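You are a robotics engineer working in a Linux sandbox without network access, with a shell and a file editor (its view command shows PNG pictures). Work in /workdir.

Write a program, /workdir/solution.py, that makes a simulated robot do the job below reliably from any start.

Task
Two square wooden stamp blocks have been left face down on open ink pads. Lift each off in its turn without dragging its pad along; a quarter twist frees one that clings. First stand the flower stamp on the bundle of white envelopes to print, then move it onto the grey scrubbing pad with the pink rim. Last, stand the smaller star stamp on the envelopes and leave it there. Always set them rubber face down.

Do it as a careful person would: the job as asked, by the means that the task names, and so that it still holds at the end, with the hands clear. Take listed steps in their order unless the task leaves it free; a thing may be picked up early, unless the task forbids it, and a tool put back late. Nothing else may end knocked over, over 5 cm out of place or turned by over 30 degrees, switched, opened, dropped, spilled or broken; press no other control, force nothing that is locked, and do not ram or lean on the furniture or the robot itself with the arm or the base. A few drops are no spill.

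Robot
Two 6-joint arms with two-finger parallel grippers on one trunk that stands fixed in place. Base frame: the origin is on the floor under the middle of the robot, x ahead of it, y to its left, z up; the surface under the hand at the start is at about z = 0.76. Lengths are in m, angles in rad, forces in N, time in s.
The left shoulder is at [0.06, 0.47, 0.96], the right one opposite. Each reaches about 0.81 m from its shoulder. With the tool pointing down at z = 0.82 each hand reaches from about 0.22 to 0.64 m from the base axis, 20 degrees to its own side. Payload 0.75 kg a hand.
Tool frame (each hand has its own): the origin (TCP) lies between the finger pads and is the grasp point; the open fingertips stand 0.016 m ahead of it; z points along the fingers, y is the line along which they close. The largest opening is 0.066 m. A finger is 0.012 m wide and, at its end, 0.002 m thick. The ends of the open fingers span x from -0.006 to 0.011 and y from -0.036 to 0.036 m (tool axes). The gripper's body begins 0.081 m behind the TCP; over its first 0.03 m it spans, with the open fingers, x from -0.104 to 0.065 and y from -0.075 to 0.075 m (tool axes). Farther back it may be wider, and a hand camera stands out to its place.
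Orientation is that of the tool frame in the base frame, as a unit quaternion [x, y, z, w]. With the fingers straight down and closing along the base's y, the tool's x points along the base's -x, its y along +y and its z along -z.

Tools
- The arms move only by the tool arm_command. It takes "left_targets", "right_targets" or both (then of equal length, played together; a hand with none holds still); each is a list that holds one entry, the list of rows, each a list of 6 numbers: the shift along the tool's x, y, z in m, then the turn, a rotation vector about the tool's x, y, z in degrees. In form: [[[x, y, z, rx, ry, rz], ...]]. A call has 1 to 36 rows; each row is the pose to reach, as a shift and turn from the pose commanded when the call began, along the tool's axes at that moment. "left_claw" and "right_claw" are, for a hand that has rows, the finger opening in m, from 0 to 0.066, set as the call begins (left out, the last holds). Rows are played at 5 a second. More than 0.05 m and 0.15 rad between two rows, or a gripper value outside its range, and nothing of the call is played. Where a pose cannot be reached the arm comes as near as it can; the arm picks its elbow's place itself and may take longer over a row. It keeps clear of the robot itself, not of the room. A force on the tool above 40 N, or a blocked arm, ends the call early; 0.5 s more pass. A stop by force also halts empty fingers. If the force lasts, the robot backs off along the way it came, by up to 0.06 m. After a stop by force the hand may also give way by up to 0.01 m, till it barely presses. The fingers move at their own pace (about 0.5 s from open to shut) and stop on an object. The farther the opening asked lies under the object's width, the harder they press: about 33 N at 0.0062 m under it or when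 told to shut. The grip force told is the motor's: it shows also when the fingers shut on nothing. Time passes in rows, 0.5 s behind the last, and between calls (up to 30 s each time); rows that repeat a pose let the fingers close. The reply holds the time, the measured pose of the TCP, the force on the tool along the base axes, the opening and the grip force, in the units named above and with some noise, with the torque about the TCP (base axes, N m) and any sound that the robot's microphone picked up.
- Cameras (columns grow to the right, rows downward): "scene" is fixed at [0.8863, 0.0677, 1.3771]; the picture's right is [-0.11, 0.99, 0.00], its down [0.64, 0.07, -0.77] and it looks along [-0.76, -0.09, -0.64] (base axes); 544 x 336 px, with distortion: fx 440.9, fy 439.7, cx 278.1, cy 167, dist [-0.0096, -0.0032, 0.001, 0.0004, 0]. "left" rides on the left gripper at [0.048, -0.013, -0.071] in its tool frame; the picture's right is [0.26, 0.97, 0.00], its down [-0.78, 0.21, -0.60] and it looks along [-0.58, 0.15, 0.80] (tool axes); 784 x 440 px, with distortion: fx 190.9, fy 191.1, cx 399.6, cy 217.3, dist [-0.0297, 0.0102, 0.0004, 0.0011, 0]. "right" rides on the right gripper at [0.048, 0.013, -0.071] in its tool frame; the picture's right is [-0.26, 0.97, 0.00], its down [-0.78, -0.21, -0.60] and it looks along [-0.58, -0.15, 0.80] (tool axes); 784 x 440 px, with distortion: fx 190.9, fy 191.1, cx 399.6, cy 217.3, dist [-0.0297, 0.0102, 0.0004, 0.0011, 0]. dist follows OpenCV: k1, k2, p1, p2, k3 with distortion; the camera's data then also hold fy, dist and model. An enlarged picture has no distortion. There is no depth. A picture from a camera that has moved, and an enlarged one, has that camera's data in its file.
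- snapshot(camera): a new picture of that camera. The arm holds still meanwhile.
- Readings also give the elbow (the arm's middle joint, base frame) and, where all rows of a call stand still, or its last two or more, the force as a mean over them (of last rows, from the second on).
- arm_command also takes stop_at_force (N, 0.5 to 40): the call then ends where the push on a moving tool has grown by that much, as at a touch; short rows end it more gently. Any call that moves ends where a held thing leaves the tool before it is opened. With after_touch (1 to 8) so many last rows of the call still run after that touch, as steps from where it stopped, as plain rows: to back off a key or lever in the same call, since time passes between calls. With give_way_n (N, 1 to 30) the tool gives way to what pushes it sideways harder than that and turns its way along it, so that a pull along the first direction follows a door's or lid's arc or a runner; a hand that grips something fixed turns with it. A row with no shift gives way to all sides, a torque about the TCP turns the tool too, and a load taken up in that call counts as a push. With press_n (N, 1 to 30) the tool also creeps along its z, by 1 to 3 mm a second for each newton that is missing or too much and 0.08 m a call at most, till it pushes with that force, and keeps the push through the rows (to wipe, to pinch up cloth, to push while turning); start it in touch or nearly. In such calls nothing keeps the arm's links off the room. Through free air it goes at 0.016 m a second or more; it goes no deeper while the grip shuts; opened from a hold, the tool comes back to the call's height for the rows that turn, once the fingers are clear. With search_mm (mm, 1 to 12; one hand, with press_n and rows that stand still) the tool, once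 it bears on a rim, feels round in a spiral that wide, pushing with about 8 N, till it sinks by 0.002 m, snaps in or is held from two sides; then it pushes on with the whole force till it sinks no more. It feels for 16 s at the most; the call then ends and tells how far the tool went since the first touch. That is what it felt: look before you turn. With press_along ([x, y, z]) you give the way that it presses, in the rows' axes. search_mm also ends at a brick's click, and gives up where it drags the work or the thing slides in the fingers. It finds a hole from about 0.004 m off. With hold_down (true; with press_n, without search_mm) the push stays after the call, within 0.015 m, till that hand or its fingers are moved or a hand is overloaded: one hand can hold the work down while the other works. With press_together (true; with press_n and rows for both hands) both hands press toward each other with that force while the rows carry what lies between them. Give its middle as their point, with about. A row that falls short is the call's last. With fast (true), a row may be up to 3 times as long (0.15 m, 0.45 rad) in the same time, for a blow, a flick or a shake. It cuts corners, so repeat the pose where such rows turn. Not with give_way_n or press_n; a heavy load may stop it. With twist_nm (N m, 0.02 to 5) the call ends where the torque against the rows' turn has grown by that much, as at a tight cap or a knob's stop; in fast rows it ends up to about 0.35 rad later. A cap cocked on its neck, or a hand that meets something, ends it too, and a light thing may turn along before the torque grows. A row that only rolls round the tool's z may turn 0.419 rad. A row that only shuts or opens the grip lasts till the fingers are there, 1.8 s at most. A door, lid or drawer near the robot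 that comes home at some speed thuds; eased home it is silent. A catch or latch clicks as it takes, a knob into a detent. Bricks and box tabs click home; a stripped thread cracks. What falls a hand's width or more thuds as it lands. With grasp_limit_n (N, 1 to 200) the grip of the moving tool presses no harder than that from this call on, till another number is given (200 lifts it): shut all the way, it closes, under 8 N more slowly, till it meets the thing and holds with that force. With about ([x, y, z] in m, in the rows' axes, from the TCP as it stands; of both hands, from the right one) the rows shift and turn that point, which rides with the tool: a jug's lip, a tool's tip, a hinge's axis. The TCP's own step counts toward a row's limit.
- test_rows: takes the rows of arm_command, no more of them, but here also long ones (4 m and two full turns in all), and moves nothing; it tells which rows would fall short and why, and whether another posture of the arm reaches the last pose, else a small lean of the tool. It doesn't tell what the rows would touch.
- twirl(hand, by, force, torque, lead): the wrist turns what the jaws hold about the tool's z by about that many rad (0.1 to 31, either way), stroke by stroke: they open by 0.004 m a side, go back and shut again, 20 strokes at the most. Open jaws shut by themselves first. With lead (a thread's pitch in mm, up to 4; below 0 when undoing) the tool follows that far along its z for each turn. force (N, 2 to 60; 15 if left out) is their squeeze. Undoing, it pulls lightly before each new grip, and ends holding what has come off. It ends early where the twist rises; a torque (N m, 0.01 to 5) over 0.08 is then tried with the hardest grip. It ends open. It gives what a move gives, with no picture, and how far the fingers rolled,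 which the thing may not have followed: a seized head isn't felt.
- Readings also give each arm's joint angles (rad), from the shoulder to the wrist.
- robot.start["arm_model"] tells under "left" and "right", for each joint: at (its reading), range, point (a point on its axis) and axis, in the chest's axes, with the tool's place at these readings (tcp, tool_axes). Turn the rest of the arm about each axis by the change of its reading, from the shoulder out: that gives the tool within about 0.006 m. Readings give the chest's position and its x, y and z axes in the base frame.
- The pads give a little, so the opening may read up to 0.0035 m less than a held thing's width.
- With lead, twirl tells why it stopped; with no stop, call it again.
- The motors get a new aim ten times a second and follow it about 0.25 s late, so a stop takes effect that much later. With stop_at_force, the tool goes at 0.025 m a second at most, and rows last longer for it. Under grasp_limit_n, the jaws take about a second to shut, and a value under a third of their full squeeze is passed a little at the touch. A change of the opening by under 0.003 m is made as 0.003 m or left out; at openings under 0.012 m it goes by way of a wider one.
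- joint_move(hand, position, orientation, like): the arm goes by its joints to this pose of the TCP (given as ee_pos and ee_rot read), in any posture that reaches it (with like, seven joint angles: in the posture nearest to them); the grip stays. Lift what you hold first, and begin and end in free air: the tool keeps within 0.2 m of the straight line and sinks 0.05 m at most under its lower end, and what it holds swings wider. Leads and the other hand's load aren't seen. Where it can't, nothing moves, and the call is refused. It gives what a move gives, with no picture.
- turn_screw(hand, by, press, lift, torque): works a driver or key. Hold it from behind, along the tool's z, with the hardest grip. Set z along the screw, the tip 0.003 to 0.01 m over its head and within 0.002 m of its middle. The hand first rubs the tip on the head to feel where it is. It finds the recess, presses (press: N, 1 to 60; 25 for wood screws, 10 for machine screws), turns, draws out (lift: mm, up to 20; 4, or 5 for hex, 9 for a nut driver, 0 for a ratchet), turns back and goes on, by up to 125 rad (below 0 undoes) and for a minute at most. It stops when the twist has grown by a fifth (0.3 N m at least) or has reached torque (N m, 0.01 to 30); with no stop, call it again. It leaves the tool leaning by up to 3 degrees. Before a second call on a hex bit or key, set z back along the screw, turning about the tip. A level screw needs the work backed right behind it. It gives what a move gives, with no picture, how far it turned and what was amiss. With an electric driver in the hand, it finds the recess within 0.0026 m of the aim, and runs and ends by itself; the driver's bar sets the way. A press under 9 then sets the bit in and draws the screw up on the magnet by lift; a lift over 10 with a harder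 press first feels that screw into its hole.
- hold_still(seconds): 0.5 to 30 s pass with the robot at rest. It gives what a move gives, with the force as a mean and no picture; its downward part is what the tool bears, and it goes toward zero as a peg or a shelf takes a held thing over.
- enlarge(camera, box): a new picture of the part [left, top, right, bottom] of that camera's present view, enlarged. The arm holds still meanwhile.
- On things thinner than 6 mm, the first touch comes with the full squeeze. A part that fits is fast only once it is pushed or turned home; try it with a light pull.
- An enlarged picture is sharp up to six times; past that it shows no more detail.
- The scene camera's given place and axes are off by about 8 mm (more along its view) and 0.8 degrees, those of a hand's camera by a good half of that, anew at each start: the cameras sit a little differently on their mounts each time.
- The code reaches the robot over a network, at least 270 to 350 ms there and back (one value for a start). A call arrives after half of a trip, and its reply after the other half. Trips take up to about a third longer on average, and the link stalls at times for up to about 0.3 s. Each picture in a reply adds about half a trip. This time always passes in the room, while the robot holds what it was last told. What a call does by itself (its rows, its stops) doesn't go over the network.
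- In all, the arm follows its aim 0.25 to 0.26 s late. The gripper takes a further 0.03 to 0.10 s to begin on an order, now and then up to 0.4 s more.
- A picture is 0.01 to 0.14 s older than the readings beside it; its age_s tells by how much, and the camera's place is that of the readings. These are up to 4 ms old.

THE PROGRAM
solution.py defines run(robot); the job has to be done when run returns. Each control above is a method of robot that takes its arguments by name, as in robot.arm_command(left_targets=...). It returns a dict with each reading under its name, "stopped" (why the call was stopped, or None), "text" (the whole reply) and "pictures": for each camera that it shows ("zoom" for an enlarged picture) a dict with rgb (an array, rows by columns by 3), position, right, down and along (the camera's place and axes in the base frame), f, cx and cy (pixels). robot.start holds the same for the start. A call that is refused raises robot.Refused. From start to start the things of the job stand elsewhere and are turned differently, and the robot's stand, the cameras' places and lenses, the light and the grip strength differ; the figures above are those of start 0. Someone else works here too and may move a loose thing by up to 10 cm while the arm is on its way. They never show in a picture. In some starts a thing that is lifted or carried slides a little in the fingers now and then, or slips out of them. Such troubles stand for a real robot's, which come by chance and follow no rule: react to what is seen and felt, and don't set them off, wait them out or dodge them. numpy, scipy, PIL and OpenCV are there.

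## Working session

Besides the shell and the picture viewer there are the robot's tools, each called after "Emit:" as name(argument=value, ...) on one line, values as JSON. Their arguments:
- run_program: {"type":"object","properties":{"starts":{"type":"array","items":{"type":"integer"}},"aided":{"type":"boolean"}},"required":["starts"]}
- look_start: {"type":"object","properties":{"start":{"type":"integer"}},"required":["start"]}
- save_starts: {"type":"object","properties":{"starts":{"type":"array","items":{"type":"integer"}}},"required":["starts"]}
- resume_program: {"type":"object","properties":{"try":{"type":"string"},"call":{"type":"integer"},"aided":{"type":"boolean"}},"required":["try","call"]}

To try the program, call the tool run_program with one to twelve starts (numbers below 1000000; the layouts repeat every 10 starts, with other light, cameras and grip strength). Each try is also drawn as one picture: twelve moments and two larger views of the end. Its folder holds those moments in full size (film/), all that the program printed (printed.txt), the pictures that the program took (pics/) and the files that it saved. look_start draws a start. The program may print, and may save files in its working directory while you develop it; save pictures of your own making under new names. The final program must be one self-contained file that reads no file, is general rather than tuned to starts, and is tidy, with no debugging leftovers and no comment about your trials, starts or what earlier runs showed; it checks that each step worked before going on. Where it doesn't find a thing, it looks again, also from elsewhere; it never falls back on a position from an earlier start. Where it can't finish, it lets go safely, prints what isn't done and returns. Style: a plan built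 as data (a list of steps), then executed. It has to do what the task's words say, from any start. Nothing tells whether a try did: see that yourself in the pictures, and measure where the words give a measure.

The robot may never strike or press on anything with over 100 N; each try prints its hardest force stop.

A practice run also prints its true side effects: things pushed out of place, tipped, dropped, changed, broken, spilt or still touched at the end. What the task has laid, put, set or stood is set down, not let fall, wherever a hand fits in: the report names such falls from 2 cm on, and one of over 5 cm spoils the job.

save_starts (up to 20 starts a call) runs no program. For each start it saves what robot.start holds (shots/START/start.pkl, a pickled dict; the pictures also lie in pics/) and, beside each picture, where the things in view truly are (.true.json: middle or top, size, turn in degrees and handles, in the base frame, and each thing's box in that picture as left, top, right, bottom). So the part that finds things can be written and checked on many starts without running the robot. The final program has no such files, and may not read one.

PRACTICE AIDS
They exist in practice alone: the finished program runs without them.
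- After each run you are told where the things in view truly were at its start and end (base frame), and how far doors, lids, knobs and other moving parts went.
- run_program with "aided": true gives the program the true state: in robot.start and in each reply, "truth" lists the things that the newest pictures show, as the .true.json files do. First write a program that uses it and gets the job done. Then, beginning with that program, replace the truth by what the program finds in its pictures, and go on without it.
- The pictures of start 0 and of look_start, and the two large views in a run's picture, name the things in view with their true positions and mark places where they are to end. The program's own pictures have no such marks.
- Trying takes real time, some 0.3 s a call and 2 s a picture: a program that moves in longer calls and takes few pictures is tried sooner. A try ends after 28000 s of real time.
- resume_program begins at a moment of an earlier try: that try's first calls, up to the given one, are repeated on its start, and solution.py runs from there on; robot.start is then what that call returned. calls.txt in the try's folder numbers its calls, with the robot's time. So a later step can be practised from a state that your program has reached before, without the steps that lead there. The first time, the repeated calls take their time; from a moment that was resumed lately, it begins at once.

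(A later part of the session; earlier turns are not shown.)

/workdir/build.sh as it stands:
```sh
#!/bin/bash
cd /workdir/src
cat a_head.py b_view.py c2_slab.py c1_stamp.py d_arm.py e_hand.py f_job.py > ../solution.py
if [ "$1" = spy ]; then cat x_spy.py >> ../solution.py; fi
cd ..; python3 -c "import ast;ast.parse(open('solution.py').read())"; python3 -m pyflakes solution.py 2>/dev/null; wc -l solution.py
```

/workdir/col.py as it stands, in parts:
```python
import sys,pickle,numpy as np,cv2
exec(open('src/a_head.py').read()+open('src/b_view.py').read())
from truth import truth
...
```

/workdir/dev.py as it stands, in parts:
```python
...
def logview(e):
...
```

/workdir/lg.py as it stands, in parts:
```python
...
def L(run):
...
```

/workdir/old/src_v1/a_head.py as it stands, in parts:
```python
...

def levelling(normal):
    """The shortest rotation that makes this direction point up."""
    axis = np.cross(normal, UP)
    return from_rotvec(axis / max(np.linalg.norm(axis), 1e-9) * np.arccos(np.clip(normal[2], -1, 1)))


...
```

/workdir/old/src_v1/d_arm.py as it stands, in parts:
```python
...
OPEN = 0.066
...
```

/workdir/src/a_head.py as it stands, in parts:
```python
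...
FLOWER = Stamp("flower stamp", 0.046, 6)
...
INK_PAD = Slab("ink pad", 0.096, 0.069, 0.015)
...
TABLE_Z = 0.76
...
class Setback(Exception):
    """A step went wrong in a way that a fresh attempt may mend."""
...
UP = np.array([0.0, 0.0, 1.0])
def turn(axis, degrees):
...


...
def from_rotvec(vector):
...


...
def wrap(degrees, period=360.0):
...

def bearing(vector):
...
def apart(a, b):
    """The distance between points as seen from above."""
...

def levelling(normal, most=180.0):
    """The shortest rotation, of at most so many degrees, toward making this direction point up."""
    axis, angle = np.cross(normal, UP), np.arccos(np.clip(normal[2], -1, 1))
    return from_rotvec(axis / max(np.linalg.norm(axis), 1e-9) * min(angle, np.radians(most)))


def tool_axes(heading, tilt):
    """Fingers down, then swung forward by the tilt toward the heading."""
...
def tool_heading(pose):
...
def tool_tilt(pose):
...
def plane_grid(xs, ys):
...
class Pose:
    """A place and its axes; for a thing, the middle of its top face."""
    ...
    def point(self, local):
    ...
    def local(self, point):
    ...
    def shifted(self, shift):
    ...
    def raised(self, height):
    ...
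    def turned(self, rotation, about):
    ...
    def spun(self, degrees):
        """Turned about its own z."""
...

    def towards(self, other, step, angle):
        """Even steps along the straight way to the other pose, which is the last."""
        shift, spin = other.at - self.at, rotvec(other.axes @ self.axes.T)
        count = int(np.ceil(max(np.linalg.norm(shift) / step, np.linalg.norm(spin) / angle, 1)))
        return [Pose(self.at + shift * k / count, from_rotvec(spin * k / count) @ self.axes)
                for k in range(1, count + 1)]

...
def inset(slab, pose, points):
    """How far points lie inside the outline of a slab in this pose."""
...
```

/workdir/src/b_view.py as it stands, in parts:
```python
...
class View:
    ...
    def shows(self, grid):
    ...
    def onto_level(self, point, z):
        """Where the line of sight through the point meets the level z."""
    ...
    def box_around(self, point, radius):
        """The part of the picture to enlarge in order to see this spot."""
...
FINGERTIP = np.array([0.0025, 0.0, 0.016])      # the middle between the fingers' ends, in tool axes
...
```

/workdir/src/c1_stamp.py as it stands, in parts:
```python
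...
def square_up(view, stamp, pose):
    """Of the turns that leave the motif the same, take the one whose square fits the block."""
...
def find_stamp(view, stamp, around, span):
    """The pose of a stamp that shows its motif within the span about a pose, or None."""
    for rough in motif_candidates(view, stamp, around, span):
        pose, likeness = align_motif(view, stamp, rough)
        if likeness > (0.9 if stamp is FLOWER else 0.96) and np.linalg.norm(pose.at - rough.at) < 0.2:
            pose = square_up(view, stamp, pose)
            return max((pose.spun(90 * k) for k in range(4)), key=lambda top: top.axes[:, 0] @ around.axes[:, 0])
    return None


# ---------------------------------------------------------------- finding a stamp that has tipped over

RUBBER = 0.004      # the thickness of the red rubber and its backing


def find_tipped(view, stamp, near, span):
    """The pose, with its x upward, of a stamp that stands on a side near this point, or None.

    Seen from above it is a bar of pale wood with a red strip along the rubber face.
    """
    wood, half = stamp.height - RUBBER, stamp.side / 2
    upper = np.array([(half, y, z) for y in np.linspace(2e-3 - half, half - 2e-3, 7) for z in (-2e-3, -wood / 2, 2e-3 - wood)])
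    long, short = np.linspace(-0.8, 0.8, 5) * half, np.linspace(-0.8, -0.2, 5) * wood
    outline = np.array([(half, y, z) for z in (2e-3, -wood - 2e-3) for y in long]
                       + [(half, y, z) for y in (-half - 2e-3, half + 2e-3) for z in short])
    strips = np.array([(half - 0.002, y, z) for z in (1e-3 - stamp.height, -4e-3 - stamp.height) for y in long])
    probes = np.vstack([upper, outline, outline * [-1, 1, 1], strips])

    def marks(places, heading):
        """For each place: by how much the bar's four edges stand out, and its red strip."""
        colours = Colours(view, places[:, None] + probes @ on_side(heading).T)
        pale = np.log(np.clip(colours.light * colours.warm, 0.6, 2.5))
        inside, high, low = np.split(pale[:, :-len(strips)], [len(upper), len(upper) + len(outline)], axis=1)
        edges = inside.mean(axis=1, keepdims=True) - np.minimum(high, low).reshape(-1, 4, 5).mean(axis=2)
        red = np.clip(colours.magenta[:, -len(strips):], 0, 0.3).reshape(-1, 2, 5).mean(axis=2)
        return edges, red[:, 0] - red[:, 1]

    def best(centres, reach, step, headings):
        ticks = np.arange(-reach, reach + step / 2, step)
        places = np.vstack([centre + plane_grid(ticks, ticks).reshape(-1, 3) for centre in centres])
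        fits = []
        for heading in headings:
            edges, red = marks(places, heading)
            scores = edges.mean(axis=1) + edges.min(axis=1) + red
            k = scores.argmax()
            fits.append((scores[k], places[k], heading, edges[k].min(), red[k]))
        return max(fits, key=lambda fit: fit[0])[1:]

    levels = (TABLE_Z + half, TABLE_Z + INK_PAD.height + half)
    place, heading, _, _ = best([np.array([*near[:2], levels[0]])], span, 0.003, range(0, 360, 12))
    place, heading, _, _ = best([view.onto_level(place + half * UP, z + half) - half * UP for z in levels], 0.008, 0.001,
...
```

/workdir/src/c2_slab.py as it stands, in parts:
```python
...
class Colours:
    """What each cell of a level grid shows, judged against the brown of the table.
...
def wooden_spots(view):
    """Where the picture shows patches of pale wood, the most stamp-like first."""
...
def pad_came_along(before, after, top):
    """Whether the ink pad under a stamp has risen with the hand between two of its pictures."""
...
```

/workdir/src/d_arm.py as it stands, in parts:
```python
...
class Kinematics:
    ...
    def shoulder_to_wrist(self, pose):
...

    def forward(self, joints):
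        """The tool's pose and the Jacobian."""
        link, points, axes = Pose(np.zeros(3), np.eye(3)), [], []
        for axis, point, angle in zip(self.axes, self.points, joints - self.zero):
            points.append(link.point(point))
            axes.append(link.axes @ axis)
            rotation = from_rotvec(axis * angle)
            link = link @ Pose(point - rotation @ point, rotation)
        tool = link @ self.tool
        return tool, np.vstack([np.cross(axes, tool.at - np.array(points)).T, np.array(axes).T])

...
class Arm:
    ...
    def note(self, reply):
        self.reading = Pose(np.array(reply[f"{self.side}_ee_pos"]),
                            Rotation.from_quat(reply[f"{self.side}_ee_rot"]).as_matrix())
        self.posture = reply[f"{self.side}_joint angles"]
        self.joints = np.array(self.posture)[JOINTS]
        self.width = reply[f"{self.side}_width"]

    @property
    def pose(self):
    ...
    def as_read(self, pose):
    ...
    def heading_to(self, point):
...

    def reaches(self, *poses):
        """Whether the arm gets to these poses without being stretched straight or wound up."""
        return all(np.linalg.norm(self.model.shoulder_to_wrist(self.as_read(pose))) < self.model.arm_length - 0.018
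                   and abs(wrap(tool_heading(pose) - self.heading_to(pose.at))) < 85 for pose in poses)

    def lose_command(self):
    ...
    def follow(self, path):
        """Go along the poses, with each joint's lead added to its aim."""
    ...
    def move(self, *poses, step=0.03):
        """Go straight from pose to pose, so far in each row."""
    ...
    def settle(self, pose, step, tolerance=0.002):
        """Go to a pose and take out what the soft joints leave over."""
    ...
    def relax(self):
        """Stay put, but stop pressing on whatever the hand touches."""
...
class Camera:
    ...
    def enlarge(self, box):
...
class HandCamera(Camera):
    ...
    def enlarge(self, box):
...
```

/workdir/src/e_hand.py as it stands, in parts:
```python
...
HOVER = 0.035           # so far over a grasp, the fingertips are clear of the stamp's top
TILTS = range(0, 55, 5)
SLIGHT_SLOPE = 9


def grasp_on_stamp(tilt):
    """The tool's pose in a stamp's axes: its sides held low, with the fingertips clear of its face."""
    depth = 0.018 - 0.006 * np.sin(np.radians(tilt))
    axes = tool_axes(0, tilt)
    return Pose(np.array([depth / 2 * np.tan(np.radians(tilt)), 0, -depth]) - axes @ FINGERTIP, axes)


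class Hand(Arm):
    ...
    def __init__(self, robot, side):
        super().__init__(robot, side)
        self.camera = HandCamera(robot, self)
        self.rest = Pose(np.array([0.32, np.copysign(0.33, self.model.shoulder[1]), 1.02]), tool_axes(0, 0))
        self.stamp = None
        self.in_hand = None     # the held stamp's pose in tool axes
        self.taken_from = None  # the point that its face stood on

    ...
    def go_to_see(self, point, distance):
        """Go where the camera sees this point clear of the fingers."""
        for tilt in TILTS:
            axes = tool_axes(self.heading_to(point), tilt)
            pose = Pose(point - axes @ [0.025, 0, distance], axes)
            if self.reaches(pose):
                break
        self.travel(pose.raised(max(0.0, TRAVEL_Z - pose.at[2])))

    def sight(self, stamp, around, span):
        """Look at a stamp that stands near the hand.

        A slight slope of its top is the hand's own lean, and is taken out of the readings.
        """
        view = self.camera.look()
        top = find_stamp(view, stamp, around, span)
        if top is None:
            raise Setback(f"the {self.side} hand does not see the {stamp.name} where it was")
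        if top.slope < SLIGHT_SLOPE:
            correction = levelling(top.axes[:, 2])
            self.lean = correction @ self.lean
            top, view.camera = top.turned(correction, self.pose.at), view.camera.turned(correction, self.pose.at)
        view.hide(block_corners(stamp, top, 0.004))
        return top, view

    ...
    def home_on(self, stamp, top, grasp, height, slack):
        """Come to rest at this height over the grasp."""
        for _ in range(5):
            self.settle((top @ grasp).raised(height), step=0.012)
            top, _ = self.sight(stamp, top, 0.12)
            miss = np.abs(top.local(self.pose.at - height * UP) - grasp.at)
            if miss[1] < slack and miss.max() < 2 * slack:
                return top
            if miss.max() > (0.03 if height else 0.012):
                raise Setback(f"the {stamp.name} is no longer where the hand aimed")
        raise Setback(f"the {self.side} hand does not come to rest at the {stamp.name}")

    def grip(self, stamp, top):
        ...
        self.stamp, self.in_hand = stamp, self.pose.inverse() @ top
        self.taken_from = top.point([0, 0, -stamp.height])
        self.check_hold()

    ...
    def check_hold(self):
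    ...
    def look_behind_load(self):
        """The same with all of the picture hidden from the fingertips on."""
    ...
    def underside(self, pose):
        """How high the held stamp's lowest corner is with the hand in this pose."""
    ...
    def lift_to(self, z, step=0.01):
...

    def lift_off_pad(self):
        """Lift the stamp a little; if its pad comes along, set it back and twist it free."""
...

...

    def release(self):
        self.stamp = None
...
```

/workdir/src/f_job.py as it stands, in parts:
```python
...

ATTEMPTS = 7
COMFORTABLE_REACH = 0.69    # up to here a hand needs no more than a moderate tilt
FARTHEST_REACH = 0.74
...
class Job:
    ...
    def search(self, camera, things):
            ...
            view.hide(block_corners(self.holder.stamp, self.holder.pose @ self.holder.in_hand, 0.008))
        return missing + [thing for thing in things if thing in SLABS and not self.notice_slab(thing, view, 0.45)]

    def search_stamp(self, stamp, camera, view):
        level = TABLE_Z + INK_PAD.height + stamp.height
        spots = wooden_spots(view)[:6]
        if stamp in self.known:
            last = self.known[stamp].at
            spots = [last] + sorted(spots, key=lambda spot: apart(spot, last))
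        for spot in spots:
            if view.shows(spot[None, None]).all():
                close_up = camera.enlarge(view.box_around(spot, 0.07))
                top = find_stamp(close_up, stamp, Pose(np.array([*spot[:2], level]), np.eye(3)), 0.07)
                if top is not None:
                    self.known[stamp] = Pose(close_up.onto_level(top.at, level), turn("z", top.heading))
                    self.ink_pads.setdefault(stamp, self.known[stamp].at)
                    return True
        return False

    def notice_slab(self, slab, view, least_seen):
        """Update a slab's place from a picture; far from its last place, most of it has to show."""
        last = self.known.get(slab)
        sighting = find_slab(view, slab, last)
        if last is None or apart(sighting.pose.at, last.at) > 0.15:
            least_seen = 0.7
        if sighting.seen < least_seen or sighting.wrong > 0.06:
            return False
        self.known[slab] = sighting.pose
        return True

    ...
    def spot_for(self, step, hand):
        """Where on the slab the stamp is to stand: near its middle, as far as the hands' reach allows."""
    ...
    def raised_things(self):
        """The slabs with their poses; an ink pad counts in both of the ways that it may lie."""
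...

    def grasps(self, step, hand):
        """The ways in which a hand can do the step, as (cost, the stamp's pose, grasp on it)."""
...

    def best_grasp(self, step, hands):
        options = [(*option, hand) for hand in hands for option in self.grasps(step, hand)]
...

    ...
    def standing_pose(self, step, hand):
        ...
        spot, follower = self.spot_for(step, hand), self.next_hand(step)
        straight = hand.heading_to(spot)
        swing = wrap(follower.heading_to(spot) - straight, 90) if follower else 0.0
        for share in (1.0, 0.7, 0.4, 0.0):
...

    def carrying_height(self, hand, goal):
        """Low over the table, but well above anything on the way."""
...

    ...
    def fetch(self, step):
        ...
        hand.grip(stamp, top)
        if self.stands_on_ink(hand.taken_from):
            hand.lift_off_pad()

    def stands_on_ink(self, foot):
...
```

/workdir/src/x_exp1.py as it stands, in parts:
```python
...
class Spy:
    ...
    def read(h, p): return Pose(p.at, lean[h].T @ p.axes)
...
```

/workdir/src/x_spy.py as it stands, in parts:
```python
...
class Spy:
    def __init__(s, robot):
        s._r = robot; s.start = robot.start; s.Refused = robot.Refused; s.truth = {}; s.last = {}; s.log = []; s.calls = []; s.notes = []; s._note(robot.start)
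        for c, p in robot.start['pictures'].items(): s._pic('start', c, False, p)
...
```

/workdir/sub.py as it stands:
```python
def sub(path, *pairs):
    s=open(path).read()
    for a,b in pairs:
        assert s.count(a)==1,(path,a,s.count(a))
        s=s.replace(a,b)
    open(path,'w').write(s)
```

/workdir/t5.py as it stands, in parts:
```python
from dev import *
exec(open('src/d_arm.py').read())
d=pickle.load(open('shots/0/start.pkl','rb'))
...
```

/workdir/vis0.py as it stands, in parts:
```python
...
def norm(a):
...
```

```bash
cd /workdir && python3 - <<'EOF'
s=open('src/c1_stamp.py').read()
i=s.index('# ---------------------------------------------------------------- finding a stamp that has tipped over')
s=s[:i]+'''# ---------------------------------------------------------------- finding a stamp that has tipped over

RUBBER = 0.004      # the thickness of the red rubber and its backing


def on_side(heading):
    """The axes of a stamp that stands on a side, with its x upward and its motif facing the heading."""
    return turn("z", heading) @ turn("y", 90) @ turn("z", 180)


def side_marks(view, stamp, places, heading):
    """How well the picture shows a stamp that stands on a side, for each of the places.

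    From above, that is a bar of pale wood with a red strip along it. Gives by how much the bar's
    four edges stand out, and how much redder its rubber side is than its motif side.
    """
    wood, half = stamp.height - RUBBER, stamp.side / 2
    long, short = np.linspace(-0.8, 0.8, 5) * half, np.linspace(-0.8, -0.2, 5) * wood

    def colours_at(height, *rows):
        probes = np.array([(height, y, z) for ys, zs in rows for z in zs for y in ys])
        return Colours(view, places[:, None] + probes @ on_side(heading).T)

    def paleness(height, *rows):
        colours = colours_at(height, *rows)
        return np.log(np.clip(colours.light * colours.warm, 0.6, 2.5))

    inside = paleness(half, (np.linspace(0.002 - half, half - 0.002, 7), (-0.002, -wood / 2, 0.002 - wood)))
    outline = (long, (0.002, -wood - 0.002)), ([-half - 0.002], short), ([half + 0.002], short)
    outside = np.minimum(paleness(half, *outline), paleness(-half, *outline)).reshape(-1, 4, 5)
    strips = colours_at(half - 0.002, (long, (0.001 - stamp.height, RUBBER - 0.001)))
    red = np.clip(strips.magenta, 0, 0.3).reshape(-1, 2, 5).mean(axis=2)
    return inside.mean(axis=1, keepdims=True) - outside.mean(axis=2), red[:, 0] - red[:, 1]


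def find_tipped(view, stamp, near, span, debug=False):
    """The pose of a stamp that stands on a side within the span about a point, or None."""
    def best(centres, reach, step, headings):
        ticks = np.arange(-reach, reach + step / 2, step)
        places = np.vstack([centre + plane_grid(ticks, ticks).reshape(-1, 3) for centre in centres])
        fits = []
        for heading in headings:
            edges, red = side_marks(view, stamp, places, heading)
            scores = edges.mean(axis=1) + edges.min(axis=1) + red
            k = scores.argmax()
            fits.append((scores[k], places[k], heading, edges[k].min(), red[k]))
        return max(fits, key=lambda fit: fit[0])[1:]

    half = stamp.side / 2
    place, heading, _, _ = best([np.array([*near[:2], TABLE_Z + half])], span, 0.003, range(0, 360, 12))
    centres = [view.onto_level(place + half * UP, TABLE_Z + ground + stamp.side) - half * UP
               for ground in (0.0, INK_PAD.height)]
    place, heading, edge, red = best(centres, 0.014, 0.001, heading + np.r_[-12:13:3, 168:193:3])
    if debug: return Pose(place, on_side(heading)), edge, red
    return Pose(place, on_side(heading)) if edge > 0.3 and red > 0.05 else None
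'''
open('src/c1_stamp.py','w').write(s)
EOF
cat > t11.py <<'EOF'
from lg import *
print(on_side(0))
P,C=L('009_start19')
ims=[]
for i,e in enumerate(P):
    if i<15: continue
    v=logview(e); t=e['truth']['flower stamp']; c=np.array(t['centre'])
    if not v.shows(c[None,None]).all(): continue
    t0=time.time(); p,edge,red=find_tipped(v,FLOWER,c+[.01,-.02,0],.07,True)
    ctr=p.point([0,0,-.012])
    print(i,e['cam'],e['zoom'],'err',((ctr-c)*1e3).round(1),'hd %.0f'%bearing(p.axes[:,2]),'edge %.2f red %.2f'%(edge,red),'%.2fs'%(time.time()-t0))
EOF
python3 t11.py
```

```text
[[-0. -0.  1.]
 [ 0. -1.  0.]
 [ 1.  0.  0.]]
15 scene False err [-12.3  -7.6   0. ] hd -153 edge 0.97 red 0.02 1.84s
16 scene True err [-9.  -9.1  0. ] hd -156 edge 1.07 red 0.17 1.90s
17 scene True err [-11.   -7.1   0. ] hd -156 edge 1.02 red 0.22 1.85s
18 scene True err [ 16.  -70.3  15. ] hd -159 edge 0.33 red 0.20 1.65s
22 scene False err [-10.3  -5.6   0. ] hd -153 edge 1.05 red 0.03 1.42s
23 scene True err [-9.  -9.1  0. ] hd -156 edge 1.17 red 0.17 1.76s
24 scene True err [-11.   -7.1   0. ] hd -156 edge 1.10 red 0.20 1.61s
26 scene True err [ 15.8 -69.8  15. ] hd -156 edge 0.24 red 0.23 1.64s
30 left False err [ 1.7 -4.6  0. ] hd -153 edge 0.68 red 0.10 1.80s
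31 left True err [ 0.7 -4.6  0. ] hd -153 edge 0.67 red 0.22 1.63s
32 left True err [ 0.7 -4.6  0. ] hd -153 edge 0.68 red 0.22 1.56s
36 left False err [ 1.7 -2.6  0. ] hd -153 edge 0.72 red 0.13 1.27s
37 left True err [ 0.7 -3.6  0. ] hd -153 edge 0.80 red 0.22 1.48s
38 left True err [ 1.  -2.1  0. ] hd -156 edge 0.87 red 0.23 1.59s
41 left False err [ 0.7 -4.6  0. ] hd -153 edge 0.72 red 0.14 1.76s
42 left True err [ 1.  -4.1  0. ] hd -156 edge 0.65 red 0.24 1.79s
43 left True err [ 1.4 -4.   0. ] hd -150 edge 0.74 red 0.17 1.98s
48 right False err [7.  6.9 0. ] hd -156 edge 0.74 red 0.11 1.63s
49 right True err [6.  6.9 0. ] hd -156 edge 0.77 red 0.23 1.86s
50 right True err [6.  6.9 0. ] hd -156 edge 0.75 red 0.24 1.81s
51 right True err [  7.1 -19.5   0. ] hd 147 edge 0.55 red 0.06 1.68s
53 left False err [ 1.7 -2.6  0. ] hd -153 edge 0.84 red 0.16 1.46s
54 left True err [ 1.7 -1.6  0. ] hd -153 edge 0.98 red 0.27 1.62s
55 left True err [ 1.7 -1.6  0. ] hd -153 edge 0.97 red 0.24 1.64s
59 right False err [ 2.1 -0.3  0. ] hd -126 edge 0.94 red 0.03 1.29s
60 right True err [6.7 5.4 0. ] hd -153 edge 0.98 red 0.19 1.48s
61 right True err [6.7 5.4 0. ] hd -153 edge 0.97 red 0.19 1.70s
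66 left False err [ 6.  -3.1  0. ] hd -156 edge 0.80 red 0.26 1.42s
67 left True err [ 5.7 -1.6  0. ] hd -153 edge 0.84 red 0.29 1.77s
68 left True err [ 5.7 -2.6  0. ] hd -153 edge 0.86 red 0.27 1.69s
71 right False err [11.   4.9  0. ] hd -156 edge 1.05 red 0.12 1.49s
72 right True err [10.   5.9  0. ] hd -156 edge 1.01 red 0.22 1.62s
74 scene False err [-10.3  -6.6   0. ] hd -153 edge 1.05 red 0.02 1.27s
75 scene True err [-9.  -9.1  0. ] hd -156 edge 1.19 red 0.16 1.41s
76 scene True err [-11.   -7.1   0. ] hd -156 edge 1.10 red 0.19 1.42s
77 scene True err [ 16.  -70.3  15. ] hd -159 edge 0.32 red 0.17 1.24s
81 scene False err [-10.3  -6.6   0. ] hd -153 edge 1.03 red 0.03 1.16s
82 scene True err [-9.  -9.1  0. ] hd -156 edge 1.17 red 0.17 1.25s
83 scene True err [-11.   -7.1   0. ] hd -156 edge 1.09 red 0.21 1.28s
84 scene True err [ 15.8 -70.8  15. ] hd -156 edge 0.28 red 0.17 1.26s
88 left False err [ 1.7 -4.6  0. ] hd -153 edge 0.70 red 0.10 1.26s
89 left True err [ 0.7 -4.6  0. ] hd -153 edge 0.69 red 0.20 1.55s
90 left True err [ 1.  -4.1  0. ] hd -156 edge 0.71 red 0.20 1.49s
94 left False err [ 1.  -3.1  0. ] hd -156 edge 0.70 red 0.11 1.37s
95 left True err [ 1.  -3.1  0. ] hd -156 edge 0.78 red 0.21 1.57s
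96 left True err [ 1.  -3.1  0. ] hd -156 edge 0.77 red 0.22 1.67s
99 left False err [ 1.7 -4.6  0. ] hd -153 edge 0.70 red 0.16 1.61s
100 left True err [ 1.7 -4.6  0. ] hd -153 edge 0.68 red 0.22 1.78s
101 left True err [ 1.7 -4.6  0. ] hd -153 edge 0.66 red 0.22 1.65s
105 right False err [6.7 7.4 0. ] hd -153 edge 0.76 red 0.10 1.45s
106 right True err [5.7 6.4 0. ] hd -153 edge 0.80 red 0.18 1.65s
107 right True err [5.7 6.4 0. ] hd -153 edge 0.80 red 0.20 1.70s
108 right True err [  7.1 -20.5   0. ] hd 147 edge 0.55 red 0.07 1.64s
110 left False err [ 1.7 -1.6  0. ] hd -153 edge 0.85 red 0.18 1.48s
111 left True err [ 1.7 -1.6  0. ] hd -153 edge 0.98 red 0.25 1.63s
112 left True err [ 1.7 -1.6  0. ] hd -153 edge 0.98 red 0.25 1.59s
117 right False err [6.1 3.5 0. ] hd -147 edge 0.90 red 0.06 1.37s
118 right True err [8.  5.9 0. ] hd -156 edge 0.92 red 0.25 1.49s
119 right True err [8.2 4.3 0. ] hd -159 edge 0.88 red 0.22 1.62s
124 left False err [ 6.  -3.1  0. ] hd -156 edge 0.79 red 0.27 1.48s
125 left True err [ 5.7 -2.6  0. ] hd -153 edge 0.85 red 0.27 1.77s
126 left True err [ 5.7 -2.6  0. ] hd -153 edge 0.86 red 0.28 1.85s
129 right False err [11.   4.9  0. ] hd -156 edge 1.05 red 0.09 1.56s
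130 right True err [9.2 7.3 0. ] hd -159 edge 1.00 red 0.20 1.68s
132 scene False err [-10.6  -6.    0. ] hd -150 edge 1.06 red 0.03 1.44s
133 scene True err [-9.  -9.1  0. ] hd -156 edge 1.19 red 0.17 1.54s
134 scene True err [-11.   -7.1   0. ] hd -156 edge 1.11 red 0.21 1.54s
135 scene True err [ 14.8 -68.8  15. ] hd -156 edge 0.35 red 0.14 1.57s
139 scene False err [-10.   -6.1   0. ] hd -156 edge 1.04 red 0.02 1.42s
140 scene True err [-9.  -9.1  0. ] hd -156 edge 1.17 red 0.18 1.47s
141 scene True err [-11.   -7.1   0. ] hd -156 edge 1.10 red 0.20 1.44s
143 scene True err [ 16.8 -73.8  15. ] hd -156 edge 0.31 red 0.14 1.42s
147 left False err [ 1.7 -4.6  0. ] hd -153 edge 0.68 red 0.09 1.51s
148 left True err [ 0.7 -3.6  0. ] hd -153 edge 0.70 red 0.17 1.76s
149 left True err [ 0.7 -4.6  0. ] hd -153 edge 0.67 red 0.21 1.85s
153 left False err [ 1.7 -2.6  0. ] hd -153 edge 0.73 red 0.14 1.57s
154 left True err [ 1.  -3.1  0. ] hd -156 edge 0.78 red 0.21 1.78s
155 left True err [ 1.7 -4.6  0. ] hd -153 edge 0.78 red 0.22 1.74s
158 left False err [ 1.  -4.1  0. ] hd -156 edge 0.71 red 0.15 1.36s
159 left True err [ 1.7 -4.6  0. ] hd -153 edge 0.68 red 0.22 1.63s
160 left True err [ 1.7 -4.6  0. ] hd -153 edge 0.68 red 0.20 1.69s
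164 right False err [6.7 7.4 0. ] hd -153 edge 0.75 red 0.11 1.43s
165 right True err [5.  7.9 0. ] hd -156 edge 0.81 red 0.21 1.64s
166 right True err [5.2 6.3 0. ] hd -159 edge 0.80 red 0.18 1.74s
167 right True err [  7.1 -19.5   0. ] hd 147 edge 0.50 red 0.11 1.57s
170 left False err [ 1.4 -2.   0. ] hd -150 edge 0.82 red 0.17 1.39s
171 left True err [ 1.7 -1.6  0. ] hd -153 edge 0.98 red 0.27 1.73s
172 left True err [ 1.7 -1.6  0. ] hd -153 edge 0.99 red 0.24 1.59s
176 right False err [ -4.5 -10.6  15. ] hd -135 edge 0.88 red 0.06 1.34s
177 right True err [8.2 4.3 0. ] hd -159 edge 0.89 red 0.22 1.55s
178 right True err [8.2 4.3 0. ] hd -159 edge 0.89 red 0.20 1.73s
183 left False err [ 6.  -3.1  0. ] hd -156 edge 0.79 red 0.25 1.58s
184 left True err [ 5.7 -2.6  0. ] hd -153 edge 0.83 red 0.27 1.70s
185 left True err [ 5.7 -2.6  0. ] hd -153 edge 0.84 red 0.28 1.76s
188 right False err [11.   4.9  0. ] hd -156 edge 1.03 red 0.09 1.56s
189 right True err [10.   4.9  0. ] hd -156 edge 0.96 red 0.22 1.70s
190 right True err [10.   5.9  0. ] hd -156 edge 1.00 red 0.23 1.53s
192 scene False err [-10.6  -6.    0. ] hd -150 edge 1.05 red 0.04 1.13s
193 scene True err [-9.  -9.1  0. ] hd -156 edge 1.18 red 0.16 1.32s
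194 scene True err [-11.   -7.1   0. ] hd -156 edge 1.08 red 0.21 1.28s
195 scene True err [ 16.  -70.3  15. ] hd -159 edge 0.31 red 0.20 1.36s
199 scene False err [-11.3  -6.6   0. ] hd -153 edge 1.04 red 0.02 1.24s
200 scene True err [-9.  -9.1  0. ] hd -156 edge 1.17 red 0.16 1.36s
201 scene True err [-11.   -7.1   0. ] hd -156 edge 1.07 red 0.20 1.40s
202 scene True err [ 16.  -70.3  15. ] hd -159 edge 0.32 red 0.19 1.24s
206 left False err [ 1.  -4.1  0. ] hd -156 edge 0.71 red 0.10 1.31s
207 left True err [ 0.7 -4.6  0. ] hd -153 edge 0.68 red 0.19 1.65s
208 left True err [ 0.7 -4.6  0. ] hd -153 edge 0.69 red 0.20 1.98s
212 left False err [ 1.7 -2.6  0. ] hd -153 edge 0.72 red 0.16 1.62s
213 left True err [ 1.  -3.1  0. ] hd -156 edge 0.77 red 0.20 1.60s
214 left True err [ 1.7 -3.6  0. ] hd -153 edge 0.74 red 0.22 1.64s
217 left False err [ 1.  -5.1  0. ] hd -156 edge 0.68 red 0.15 1.39s
218 left True err [ 1.7 -4.6  0. ] hd -153 edge 0.67 red 0.20 1.59s
219 left True err [ 1.7 -4.6  0. ] hd -153 edge 0.68 red 0.20 1.66s
222 right False err [2.  2.9 0. ] hd -132 edge 0.77 red 0.04 1.38s
223 right True err [7.  5.9 0. ] hd -156 edge 0.77 red 0.21 1.67s
224 right True err [6.  6.9 0. ] hd -156 edge 0.73 red 0.24 1.70s
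225 right True err [  8.3 -16.6   0. ] hd 141 edge 0.57 red 0.02 1.67s
227 left False err [ 1.7 -1.6  0. ] hd -153 edge 0.82 red 0.15 1.48s
228 left True err [ 1.7 -1.6  0. ] hd -153 edge 0.96 red 0.26 1.66s
229 left True err [ 1.7 -1.6  0. ] hd -153 edge 0.96 red 0.25 1.75s
233 right False err [-1.5 -0.5  0. ] hd 45 edge 0.95 red -0.01 1.41s
234 right True err [8.2 4.3 0. ] hd -159 edge 0.91 red 0.23 1.61s
235 right True err [8.2 4.3 0. ] hd -159 edge 0.92 red 0.22 1.63s
240 left False err [4.  1.9 0. ] hd -156 edge 0.80 red 0.28 1.54s
241 left True err [ 6.  -2.1  0. ] hd -156 edge 0.84 red 0.29 1.62s
242 left True err [ 6.7 -3.6  0. ] hd -153 edge 0.84 red 0.25 1.76s
245 right False err [11.   4.9  0. ] hd -156 edge 1.01 red 0.11 1.49s
246 right True err [10.   5.9  0. ] hd -156 edge 1.00 red 0.23 1.59s
248 scene False err [-11.   -6.1   0. ] hd -156 edge 1.06 red 0.03 1.19s
249 scene True err [-9.  -9.1  0. ] hd -156 edge 1.18 red 0.17 1.29s
250 scene True err [-11.3  -6.6   0. ] hd -153 edge 1.13 red 0.16 1.38s
251 scene True err [ 14.8 -68.8  15. ] hd -156 edge 0.29 red 0.16 1.42s
255 scene False err [-11.3  -6.6   0. ] hd -153 edge 1.05 red 0.03 1.24s
256 scene True err [-9.  -9.1  0. ] hd -156 edge 1.17 red 0.16 1.40s
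257 scene True err [-11.   -7.1   0. ] hd -156 edge 1.09 red 0.21 1.49s
258 scene True err [ 15.8 -69.8  15. ] hd -156 edge 0.23 red 0.22 1.47s
262 left False err [ 1.  -4.1  0. ] hd -156 edge 0.69 red 0.08 1.66s
263 left True err [ 0.7 -4.6  0. ] hd -153 edge 0.69 red 0.20 1.80s
264 left True err [ 0.7 -4.6  0. ] hd -153 edge 0.69 red 0.21 1.83s
268 left False err [ 1.7 -2.6  0. ] hd -153 edge 0.72 red 0.16 1.62s
269 left True err [ 1.  -2.1  0. ] hd -156 edge 0.89 red 0.22 1.82s
270 left True err [ 1.  -2.1  0. ] hd -156 edge 0.81 red 0.22 1.70s
273 left False err [ 0.7 -4.6  0. ] hd -153 edge 0.69 red 0.15 1.34s
274 left True err [ 1.7 -4.6  0. ] hd -153 edge 0.68 red 0.23 1.55s
275 left True err [ 1.7 -4.6  0. ] hd -153 edge 0.70 red 0.23 1.62s
279 right False err [7.  6.9 0. ] hd -156 edge 0.74 red 0.10 1.26s
280 right True err [6.  6.9 0. ] hd -156 edge 0.73 red 0.24 1.57s
281 right True err [5.2 6.3 0. ] hd -159 edge 0.82 red 0.20 1.53s
282 right True err [  6.7 -21.1   0. ] hd 144 edge 0.51 red 0.06 1.59s
284 left False err [ 1.7 -1.6  0. ] hd -153 edge 0.83 red 0.19 1.40s
285 left True err [ 1.7 -1.6  0. ] hd -153 edge 0.98 red 0.24 1.62s
286 left True err [ 1.7 -1.6  0. ] hd -153 edge 0.97 red 0.20 1.63s
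291 right False err [2.5 2.5 0. ] hd -135 edge 0.87 red 0.02 1.39s
292 right True err [8.  5.9 0. ] hd -156 edge 0.92 red 0.26 1.77s
293 right True err [8.2 4.3 0. ] hd -159 edge 0.92 red 0.22 1.83s
298 left False err [4.  1.9 0. ] hd -156 edge 0.80 red 0.28 1.59s
299 left True err [ 6.7 -3.6  0. ] hd -153 edge 0.82 red 0.27 1.67s
300 left True err [ 5.7 -1.6  0. ] hd -153 edge 0.86 red 0.27 1.78s
303 right False err [11.   4.9  0. ] hd -156 edge 1.03 red 0.11 1.62s
304 right True err [10.   5.9  0. ] hd -156 edge 1.01 red 0.22 1.76s
306 scene False err [-10.3  -6.6   0. ] hd -153 edge 1.04 red 0.02 1.26s
307 scene True err [-9.  -9.1  0. ] hd -156 edge 1.18 red 0.16 1.54s
308 scene True err [-11.   -7.1   0. ] hd -156 edge 1.11 red 0.20 1.56s
309 scene True err [  8.2 -52.7   0. ] hd -159 edge 0.34 red 0.18 1.56s
313 scene False err [-10.3  -6.6   0. ] hd -153 edge 1.05 red 0.02 1.45s
314 scene True err [-9.  -9.1  0. ] hd -156 edge 1.17 red 0.17 1.61s
315 scene True err [-11.   -7.1   0. ] hd -156 edge 1.08 red 0.21 1.58s
316 scene True err [ 16.8 -73.8  15. ] hd -156 edge 0.32 red 0.14 1.54s
320 left False err [ 1.  -4.1  0. ] hd -156 edge 0.71 red 0.09 1.70s
321 left True err [ 0.7 -4.6  0. ] hd -153 edge 0.70 red 0.19 1.96s
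322 left True err [ 0.7 -4.6  0. ] hd -153 edge 0.69 red 0.20 1.87s
326 left False err [ 1.4 -2.   0. ] hd -150 edge 0.75 red 0.14 1.57s
327 left True err [ 2.  -3.1  0. ] hd -156 edge 0.79 red 0.21 1.87s
328 left True err [ 2.  -3.1  0. ] hd -156 edge 0.80 red 0.23 1.80s
331 left False err [ 1.  -4.1  0. ] hd -156 edge 0.71 red 0.16 1.54s
332 left True err [ 0.7 -4.6  0. ] hd -153 edge 0.67 red 0.24 1.69s
333 left True err [ 2.  -4.1  0. ] hd -156 edge 0.68 red 0.19 1.71s
337 right False err [6.  6.9 0. ] hd -156 edge 0.73 red 0.12 1.48s
338 right True err [6.  6.9 0. ] hd -156 edge 0.74 red 0.23 1.72s
339 right True err [6.  6.9 0. ] hd -156 edge 0.74 red 0.24 1.84s
340 right True err [  7.1 -19.5   0. ] hd 147 edge 0.56 red 0.08 1.93s
342 left False err [ 1.7 -1.6  0. ] hd -153 edge 0.86 red 0.18 1.64s
343 left True err [ 1.7 -1.6  0. ] hd -153 edge 0.96 red 0.26 1.53s
344 left True err [ 1.7 -1.6  0. ] hd -153 edge 0.95 red 0.24 1.61s
347 right False err [0.9 4.  0. ] hd -138 edge 0.91 red 0.01 1.34s
348 right True err [8.2 4.3 0. ] hd -159 edge 0.91 red 0.23 1.50s
349 right True err [8.2 4.3 0. ] hd -159 edge 0.91 red 0.24 1.66s
354 left False err [ 6.  -2.1  0. ] hd -156 edge 0.78 red 0.28 1.52s
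355 left True err [ 5.7 -1.6  0. ] hd -153 edge 0.85 red 0.29 1.39s
356 left True err [ 6.  -4.1  0. ] hd -156 edge 0.87 red 0.22 1.45s
359 right False err [11.   4.9  0. ] hd -156 edge 1.02 red 0.09 1.38s
360 right True err [10.   3.9  0. ] hd -156 edge 0.98 red 0.20 1.40s
361 right True err [9.2 7.3 0. ] hd -159 edge 1.00 red 0.21 1.40s
```

```bash
cd /workdir && python3 t10.py
```

```text
start11 l-0:4.6/1 l-0:4.2/1 l-0:4.2/2 r-14:3.9/2 l-10:6.0/1 l-10:6.1/2 l-9:7.8/2
start12 l-0:7.5/1 l-0:7.6/1 l-0:7.1/1 l-0:7.6/1 r-14:0.2/1 r-14:0.5/1 l-10:6.4/4 l-10:6.6/4 l-10:7.3/1 l-9:6.1/2
start14 l-1:6.8/1 l-1:6.5/2 l-0:6.6/1 l-1:6.4/1 r-4:6.5/-2 r-4:6.6/-2 l-10:6.7/3 l-11:6.4/4 l-10:7.0/2 l-10:7.3/2
start15 l-0:5.8/-2 l-1:5.9/-2 l-0:5.8/-2 r-29:3.5/4 r-29:3.5/4 l-15:5.2/-1 l-15:5.2/-2 l-14:5.3/-3
start16 l-0:4.9/-1 l-0:4.7/-1 l-0:4.7/-1 r-14:4.9/-2 l-10:4.6/-1 l-10:4.7/-1 l-10:4.4/-2
start18 l-0:5.4/-1 l-0:4.9/-0 l-1:10.1/-1 r-34:5.8/-2 r-34:8.3/-4 l-10:4.3/-0 l-10:3.7/-0 l-9:6.1/-1
start19 l-1:4.3/1 l-1:12.5/1
start7 l-0:5.5/-1 l-0:4.7/-0 l-0:5.0/-0 l-0:5.0/0 r-33:4.1/2
0 140
```

```bash
cd /workdir && cp -r src old/src_v2 && python3 - <<'EOF'
from sub import sub
sub('src/c1_stamp.py',
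('def find_tipped(view, stamp, near, span, debug=False):\n    """The pose of a stamp that stands on a side within the span about a point, or None."""',
 'def find_tipped(view, stamp, around, span):\n    """The pose of a stamp that stands on a side within the span about a pose, or None."""'),
('[np.array([*near[:2], TABLE_Z + half])]','[np.array([*around.at[:2], TABLE_Z + half])]'),
('''    if debug: return Pose(place, on_side(heading)), edge, red
    return Pose(place, on_side(heading)) if edge > 0.3 and red > 0.05 else None
''','''    return Pose(place, on_side(heading)).squared_to(around) if edge > 0.45 and red > 0.12 else None
'''),
('''            pose = square_up(view, stamp, pose)
            return max((pose.spun(90 * k) for k in range(4)), key=lambda top: top.axes[:, 0] @ around.axes[:, 0])
''','''            return square_up(view, stamp, pose).squared_to(around)
'''))
sub('src/a_head.py',
('''    def towards(self''','''    def squared_to(self, other):
        """Of its four quarter turns, the one that lies most like the other pose."""
        return max((self.spun(90 * k) for k in range(4)), key=lambda pose: (pose.axes * other.axes).sum())

    def towards(self'''),
('''def levelling(normal, most=180.0):
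    """The shortest rotation, of at most so many degrees, toward making this direction point up."""
    axis, angle = np.cross(normal, UP), np.arccos(np.clip(normal[2], -1, 1))
    return from_rotvec(axis / max(np.linalg.norm(axis), 1e-9) * min(angle, np.radians(most)))
''','''def levelling(normal):
    """The shortest rotation that makes this direction point up."""
    axis = np.cross(normal, UP)
    return from_rotvec(axis / max(np.linalg.norm(axis), 1e-9) * np.arccos(np.clip(normal[2], -1, 1)))
'''))
sub('src/d_arm.py',
('''        self.width = reply[f"{self.side}_width"]
''','''        self.width = reply[f"{self.side}_width"]
        self.support = reply[f"{self.side}_contact_force"][2]
'''),
('''    def reaches(self, *poses):
        """Whether the arm gets to these poses without being stretched straight or wound up."""
        return all(np.linalg.norm(self.model.shoulder_to_wrist(self.as_read(pose))) < self.model.arm_length - 0.018
                   and abs(wrap(tool_heading(pose) - self.heading_to(pose.at))) < 85 for pose in poses)
''','''    def swing(self, pose):
        """How far a pose is turned aside from pointing straight away from the shoulder."""
        return wrap(tool_heading(pose) - self.heading_to(pose.at))

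    def reaches(self, *poses):
        return all(abs(self.swing(pose)) < 95 and self.model.at_ease(self.as_read(pose)) for pose in poses)
'''),
('''    def forward(self, joints):''','''    def at_ease(self, pose):
        """Whether the arm gets to this pose with both its elbow and its wrist still bent."""
        span = self.shoulder_to_wrist(pose)
        length = np.linalg.norm(span)
        if length > self.arm_length - 0.018:
            return False
        dip = np.degrees(np.arccos(length / self.arm_length) - np.arcsin(span[2] / length))
        _, aside, above = pose.axes[:, 2] @ turn("z", bearing(span)) @ turn("y", dip)
        return 0.5 * abs(aside) - above > 0.2

    def forward(self, joints):'''))
sub('src/e_hand.py',
('''TILTS = range(0, 55, 5)
SLIGHT_SLOPE = 9


def grasp_on_stamp(tilt):
    """The tool's pose in a stamp's axes: its sides held low, with the fingertips clear of its face."""
    depth = 0.018 - 0.006 * np.sin(np.radians(tilt))
    axes = tool_axes(0, tilt)
    return Pose(np.array([depth / 2 * np.tan(np.radians(tilt)), 0, -depth]) - axes @ FINGERTIP, axes)
''','''TILT_RANGE = (-30, 50)  # within it, the gripper's body stays off the table
SLIGHT_SLOPE = 9


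def grasp_on_stamp(tilt):
    """The tool's pose in a stamp's axes: its sides held low, with the fingertips clear of its face."""
    angle, axes = np.radians(tilt), tool_axes(0, tilt)
    tip = np.array([0.007 * np.sin(2 * angle), 0, 0.007 * abs(np.sin(angle)) - 0.017])
    return Pose(tip - axes @ FINGERTIP, axes)
'''),
('for tilt in TILTS:\n            axes = tool_axes(self.heading_to(point), tilt)','for tilt in range(0, TILT_RANGE[1] + 1, 5):\n            axes = tool_axes(self.heading_to(point), tilt)'),
('''        top = find_stamp(view, stamp, around, span)
        if top is None:
''','''        top = (find_stamp(view, stamp, around, span)
               or find_tipped(self.camera.enlarge(view.box_around(around.at, 0.07)), stamp, around, 0.05))
        if top is None:
'''),
('''            if miss[1] < slack and miss.max() < 2 * slack:
''','''            if (miss < [2 * slack, slack, slack]).all():
'''),
('''        self.taken_from = top.point([0, 0, -stamp.height])
''','''        self.taken_from = np.array([*top.at[:2], self.underside(self.pose)])
'''),
("        self.taken_from = None  # the point that its face stood on","        self.taken_from = None  # the point that it stood on"),
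)
s=open('src/e_hand.py').read()
a=s.index('    def lift_off_pad(self):'); b=s.index('    def release(self):')
s=s[:a]+'''    def lift_off(self, from_ink):
        """Lift the stamp a little. If its pad comes along, set it back and twist it free."""
        for _ in range(3):
            before = self.look_behind_load()
            top, in_hand = self.pose @ self.in_hand, self.in_hand
            self.lift_to(self.taken_from[2] + 0.01, step=0.005)
            after = self.look_behind_load()
            if from_ink and pad_came_along(before, after, top):
                self.set_back()
                self.twist()
            elif in_hand.local(self.in_hand.at)[2] < -0.005:
                self.set_back()
                self.let_go(f"the {self.stamp.name} has slid in the fingers")
            else:
                return
        self.let_go("the ink pad clings to its stamp")

    def set_back(self):
        self.touch_down(self.pose.raised(self.taken_from[2] - self.underside(self.pose)))

    def twist(self):
        """A quarter turn about the stamp's upright axis, in the way that the arm has room for."""
        start, middle = self.pose, (self.pose @ self.in_hand).at
        quarter = -np.copysign(90, self.swing(start))
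        self.follow([start.turned(turn("z", angle), middle) for angle in np.linspace(0, quarter, 16)[1:]])

    def standing_pose(self, spot, heading):
        """The hand's pose, at this heading, in which the held stamp stands on the spot.

        It stands level, or as nearly so as the hand may tilt, and then comes flat on being let go.
        """
        top = self.pose @ self.in_hand
        pose = self.pose.turned(levelling(top.axes[:, 2]), top.at)
        excess = tool_tilt(pose) - np.clip(tool_tilt(pose), *TILT_RANGE)
        pose = pose.turned(from_rotvec(pose.axes[:, 1] * np.radians(excess)), top.at)
        pose = pose.turned(turn("z", heading - tool_heading(pose)), top.at).shifted(spot - top.at)
        return pose.raised(spot[2] - self.underside(pose))

    def touch_down(self, pose):
        """Lower the stamp in small steps until the hand no longer follows."""
        self.settle(pose.raised(0.009), step=0.008, tolerance=0.004)
        in_free_air = self.support
        for depth in np.arange(0.003, 0.03, 0.004):
            self.move(pose.raised(-depth), step=0.004)
            self.check_hold()
            lag = self.pose.at[2] - pose.at[2] + depth
            if lag > (0.003 if self.support > in_free_air + 5 else 0.006):
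                return self.relax()
        raise Setback(f"the {self.stamp.name} meets nothing to stand on")

    def let_go(self, reason):
        self.release()
        raise Setback(reason)

'''+s[b:]
open('src/e_hand.py','w').write(s)

s=open('src/f_job.py').read()
a=s.index('    def search_stamp(self'); b=s.index('    def notice_slab(')
s=s[:a]+'''    def search_stamp(self, stamp, camera, view):
        """Look closely at each likely spot; failing that, see if the stamp has tipped over."""
        level = TABLE_Z + INK_PAD.height + stamp.height
        spots = wooden_spots(view)[:6]
        if stamp in self.known:
            last = self.known[stamp].at
            spots = [last] + sorted(spots, key=lambda spot: apart(spot, last))
        tried = []
        for spot in spots:
            if view.shows(spot[None, None]).all():
                close_up = camera.enlarge(view.box_around(spot, 0.07))
                around = Pose(np.array([*spot[:2], level]), np.eye(3))
                top = find_stamp(close_up, stamp, around, 0.07)
                if top is not None:
                    self.known[stamp] = Pose(close_up.onto_level(top.at, level), turn("z", top.heading))
                    self.ink_pads.setdefault(stamp, self.known[stamp].at)
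                    return True
                tried.append((close_up, around))
        for close_up, around in tried[:3] if stamp in self.known else []:
            top = find_tipped(close_up, stamp, around, 0.05)
            if top is not None:
                self.known[stamp] = top
                return True
        return False

'''+s[b:]
a=s.index('    def grasps(self'); b=s.index('    def best_grasp(')
s=s[:a]+'''    def obstructed(self, pose):
        """Whether the open fingers would come down on a slab."""
        tips = pose.point([FINGERTIP + [0, side * OPEN / 2, 0] for side in (-1, 1)])
        return any(tip[2] < TABLE_Z + slab.height + 0.001 and inset(slab, place, tip) > -0.008
                   for tip in tips for slab, place in self.raised_things())

    def grasps(self, step, hand):
        """The ways in which a hand can do the step, as (cost, the stamp's pose, grasp on it).

        Grasps tilted beyond the hand's own range serve to right a stamp that has tipped over.
        """
        spot = self.spot_for(step, hand)
        for quarter, tilt in product(range(4), range(-80, 101, 5)):
            top, grasp = self.known[step.stamp].spun(90 * quarter), grasp_on_stamp(tilt)
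            pick = top @ grasp
            pick_tilt, roll = tool_tilt(pick), abs(np.degrees(np.arcsin(pick.axes[2, 1])))
            if not (TILT_RANGE[0] - 1 < pick_tilt < TILT_RANGE[1] + 1 and roll < 25
                    and hand.reaches(pick, pick.raised(HOVER))):
                continue
            goal_tilt = np.clip(tilt, *TILT_RANGE)
            goals = (Pose(spot + step.stamp.height * UP, turn("z", hand.heading_to(spot) + swing))
                     @ grasp_on_stamp(goal_tilt) for swing in SWINGS)
            if any(hand.reaches(goal, goal.raised(HOVER)) for goal in goals):
                cost = (max(abs(pick_tilt), abs(goal_tilt)) + 2 * abs(tilt - goal_tilt) + roll
                        + 0.1 * abs(hand.swing(pick)) + 100 * self.obstructed(pick))
                yield cost, top, grasp

'''+s[b:]
a=s.index("        straight = hand.heading_to(spot)\n        swing = wrap("); b=s.index('    def carrying_height(')
s=s[:a]+'''        straight, now = hand.heading_to(spot), hand.swing(hand.pose)
        wish = wrap(follower.heading_to(spot) - straight, 90) if follower else 0.0
        for swing in sorted([wish, *SWINGS], key=lambda swing: abs(swing - wish) + 0.2 * abs(swing - now)):
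            pose = hand.standing_pose(spot, straight + swing)
            if hand.reaches(pose, pose.raised(HOVER)):
                return pose
        return hand.standing_pose(spot, straight)

'''+s[b:]
open('src/f_job.py','w').write(s)
sub('src/f_job.py',
('ATTEMPTS = 7\n','ATTEMPTS = 10\nSWINGS = sorted(range(-80, 81, 10), key=abs)\n'),
('self.notice_slab(thing, view, 0.45)','self.notice_slab(thing, view, 0.2)'),
('''        if self.stands_on_ink(hand.taken_from):
            hand.lift_off_pad()
''','''        hand.lift_off(from_ink=self.stands_on_ink(hand.taken_from))
'''))
EOF
./build.sh spy; cat runs/009_start7/printed.txt runs/009_start14/printed.txt
```

```text
1328 solution.py
Trying to stand the flower stamp on the scrubbing pad: the right arm fell short of its aim.
Trying to stand the flower stamp on the scrubbing pad: no camera finds the scrubbing pad.
Trying to stand the flower stamp on the scrubbing pad: no camera finds the scrubbing pad.
Trying to stand the flower stamp on the scrubbing pad: no camera finds the scrubbing pad.
Trying to stand the flower stamp on the scrubbing pad: no camera finds the scrubbing pad.
Trying to stand the flower stamp on the scrubbing pad: no camera finds the scrubbing pad.
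Trying to stand the flower stamp on the scrubbing pad: no camera finds the scrubbing pad.
Not done: stand the flower stamp on the scrubbing pad.
Not done: stand the star stamp on the envelopes.
Trying to stand the flower stamp on the scrubbing pad: no camera finds the scrubbing pad.
Trying to stand the flower stamp on the scrubbing pad: no camera finds the scrubbing pad.
Trying to stand the flower stamp on the scrubbing pad: no camera finds the scrubbing pad.
Trying to stand the flower stamp on the scrubbing pad: no camera finds the scrubbing pad.
Trying to stand the flower stamp on the scrubbing pad: no camera finds the scrubbing pad.
Trying to stand the flower stamp on the scrubbing pad: no camera finds the scrubbing pad.
Trying to stand the flower stamp on the scrubbing pad: no camera finds the scrubbing pad.
Not done: stand the flower stamp on the scrubbing pad.
```

```bash
cd /workdir && python3 - <<'EOF'
from sub import sub
sub('src/f_job.py',('tried[:3] if stamp in self.known else []:','tried[:3]:'))
sub('src/x_spy.py',("        s._r = robot; s.start = robot.start;","""        if 'arm_model' not in robot.start or 'left' not in robot.start.get('pictures', {}):
            print('resumed; start has', [k for k in robot.start if not k.startswith(('left', 'right'))])
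            robot.start['pictures'] = {c: robot.snapshot(camera=c)['pictures'][c] for c in ('scene', 'left', 'right')}
        s._r = robot; s.start = robot.start;"""))
EOF
./build.sh spy
```

```text
1331 solution.py
```

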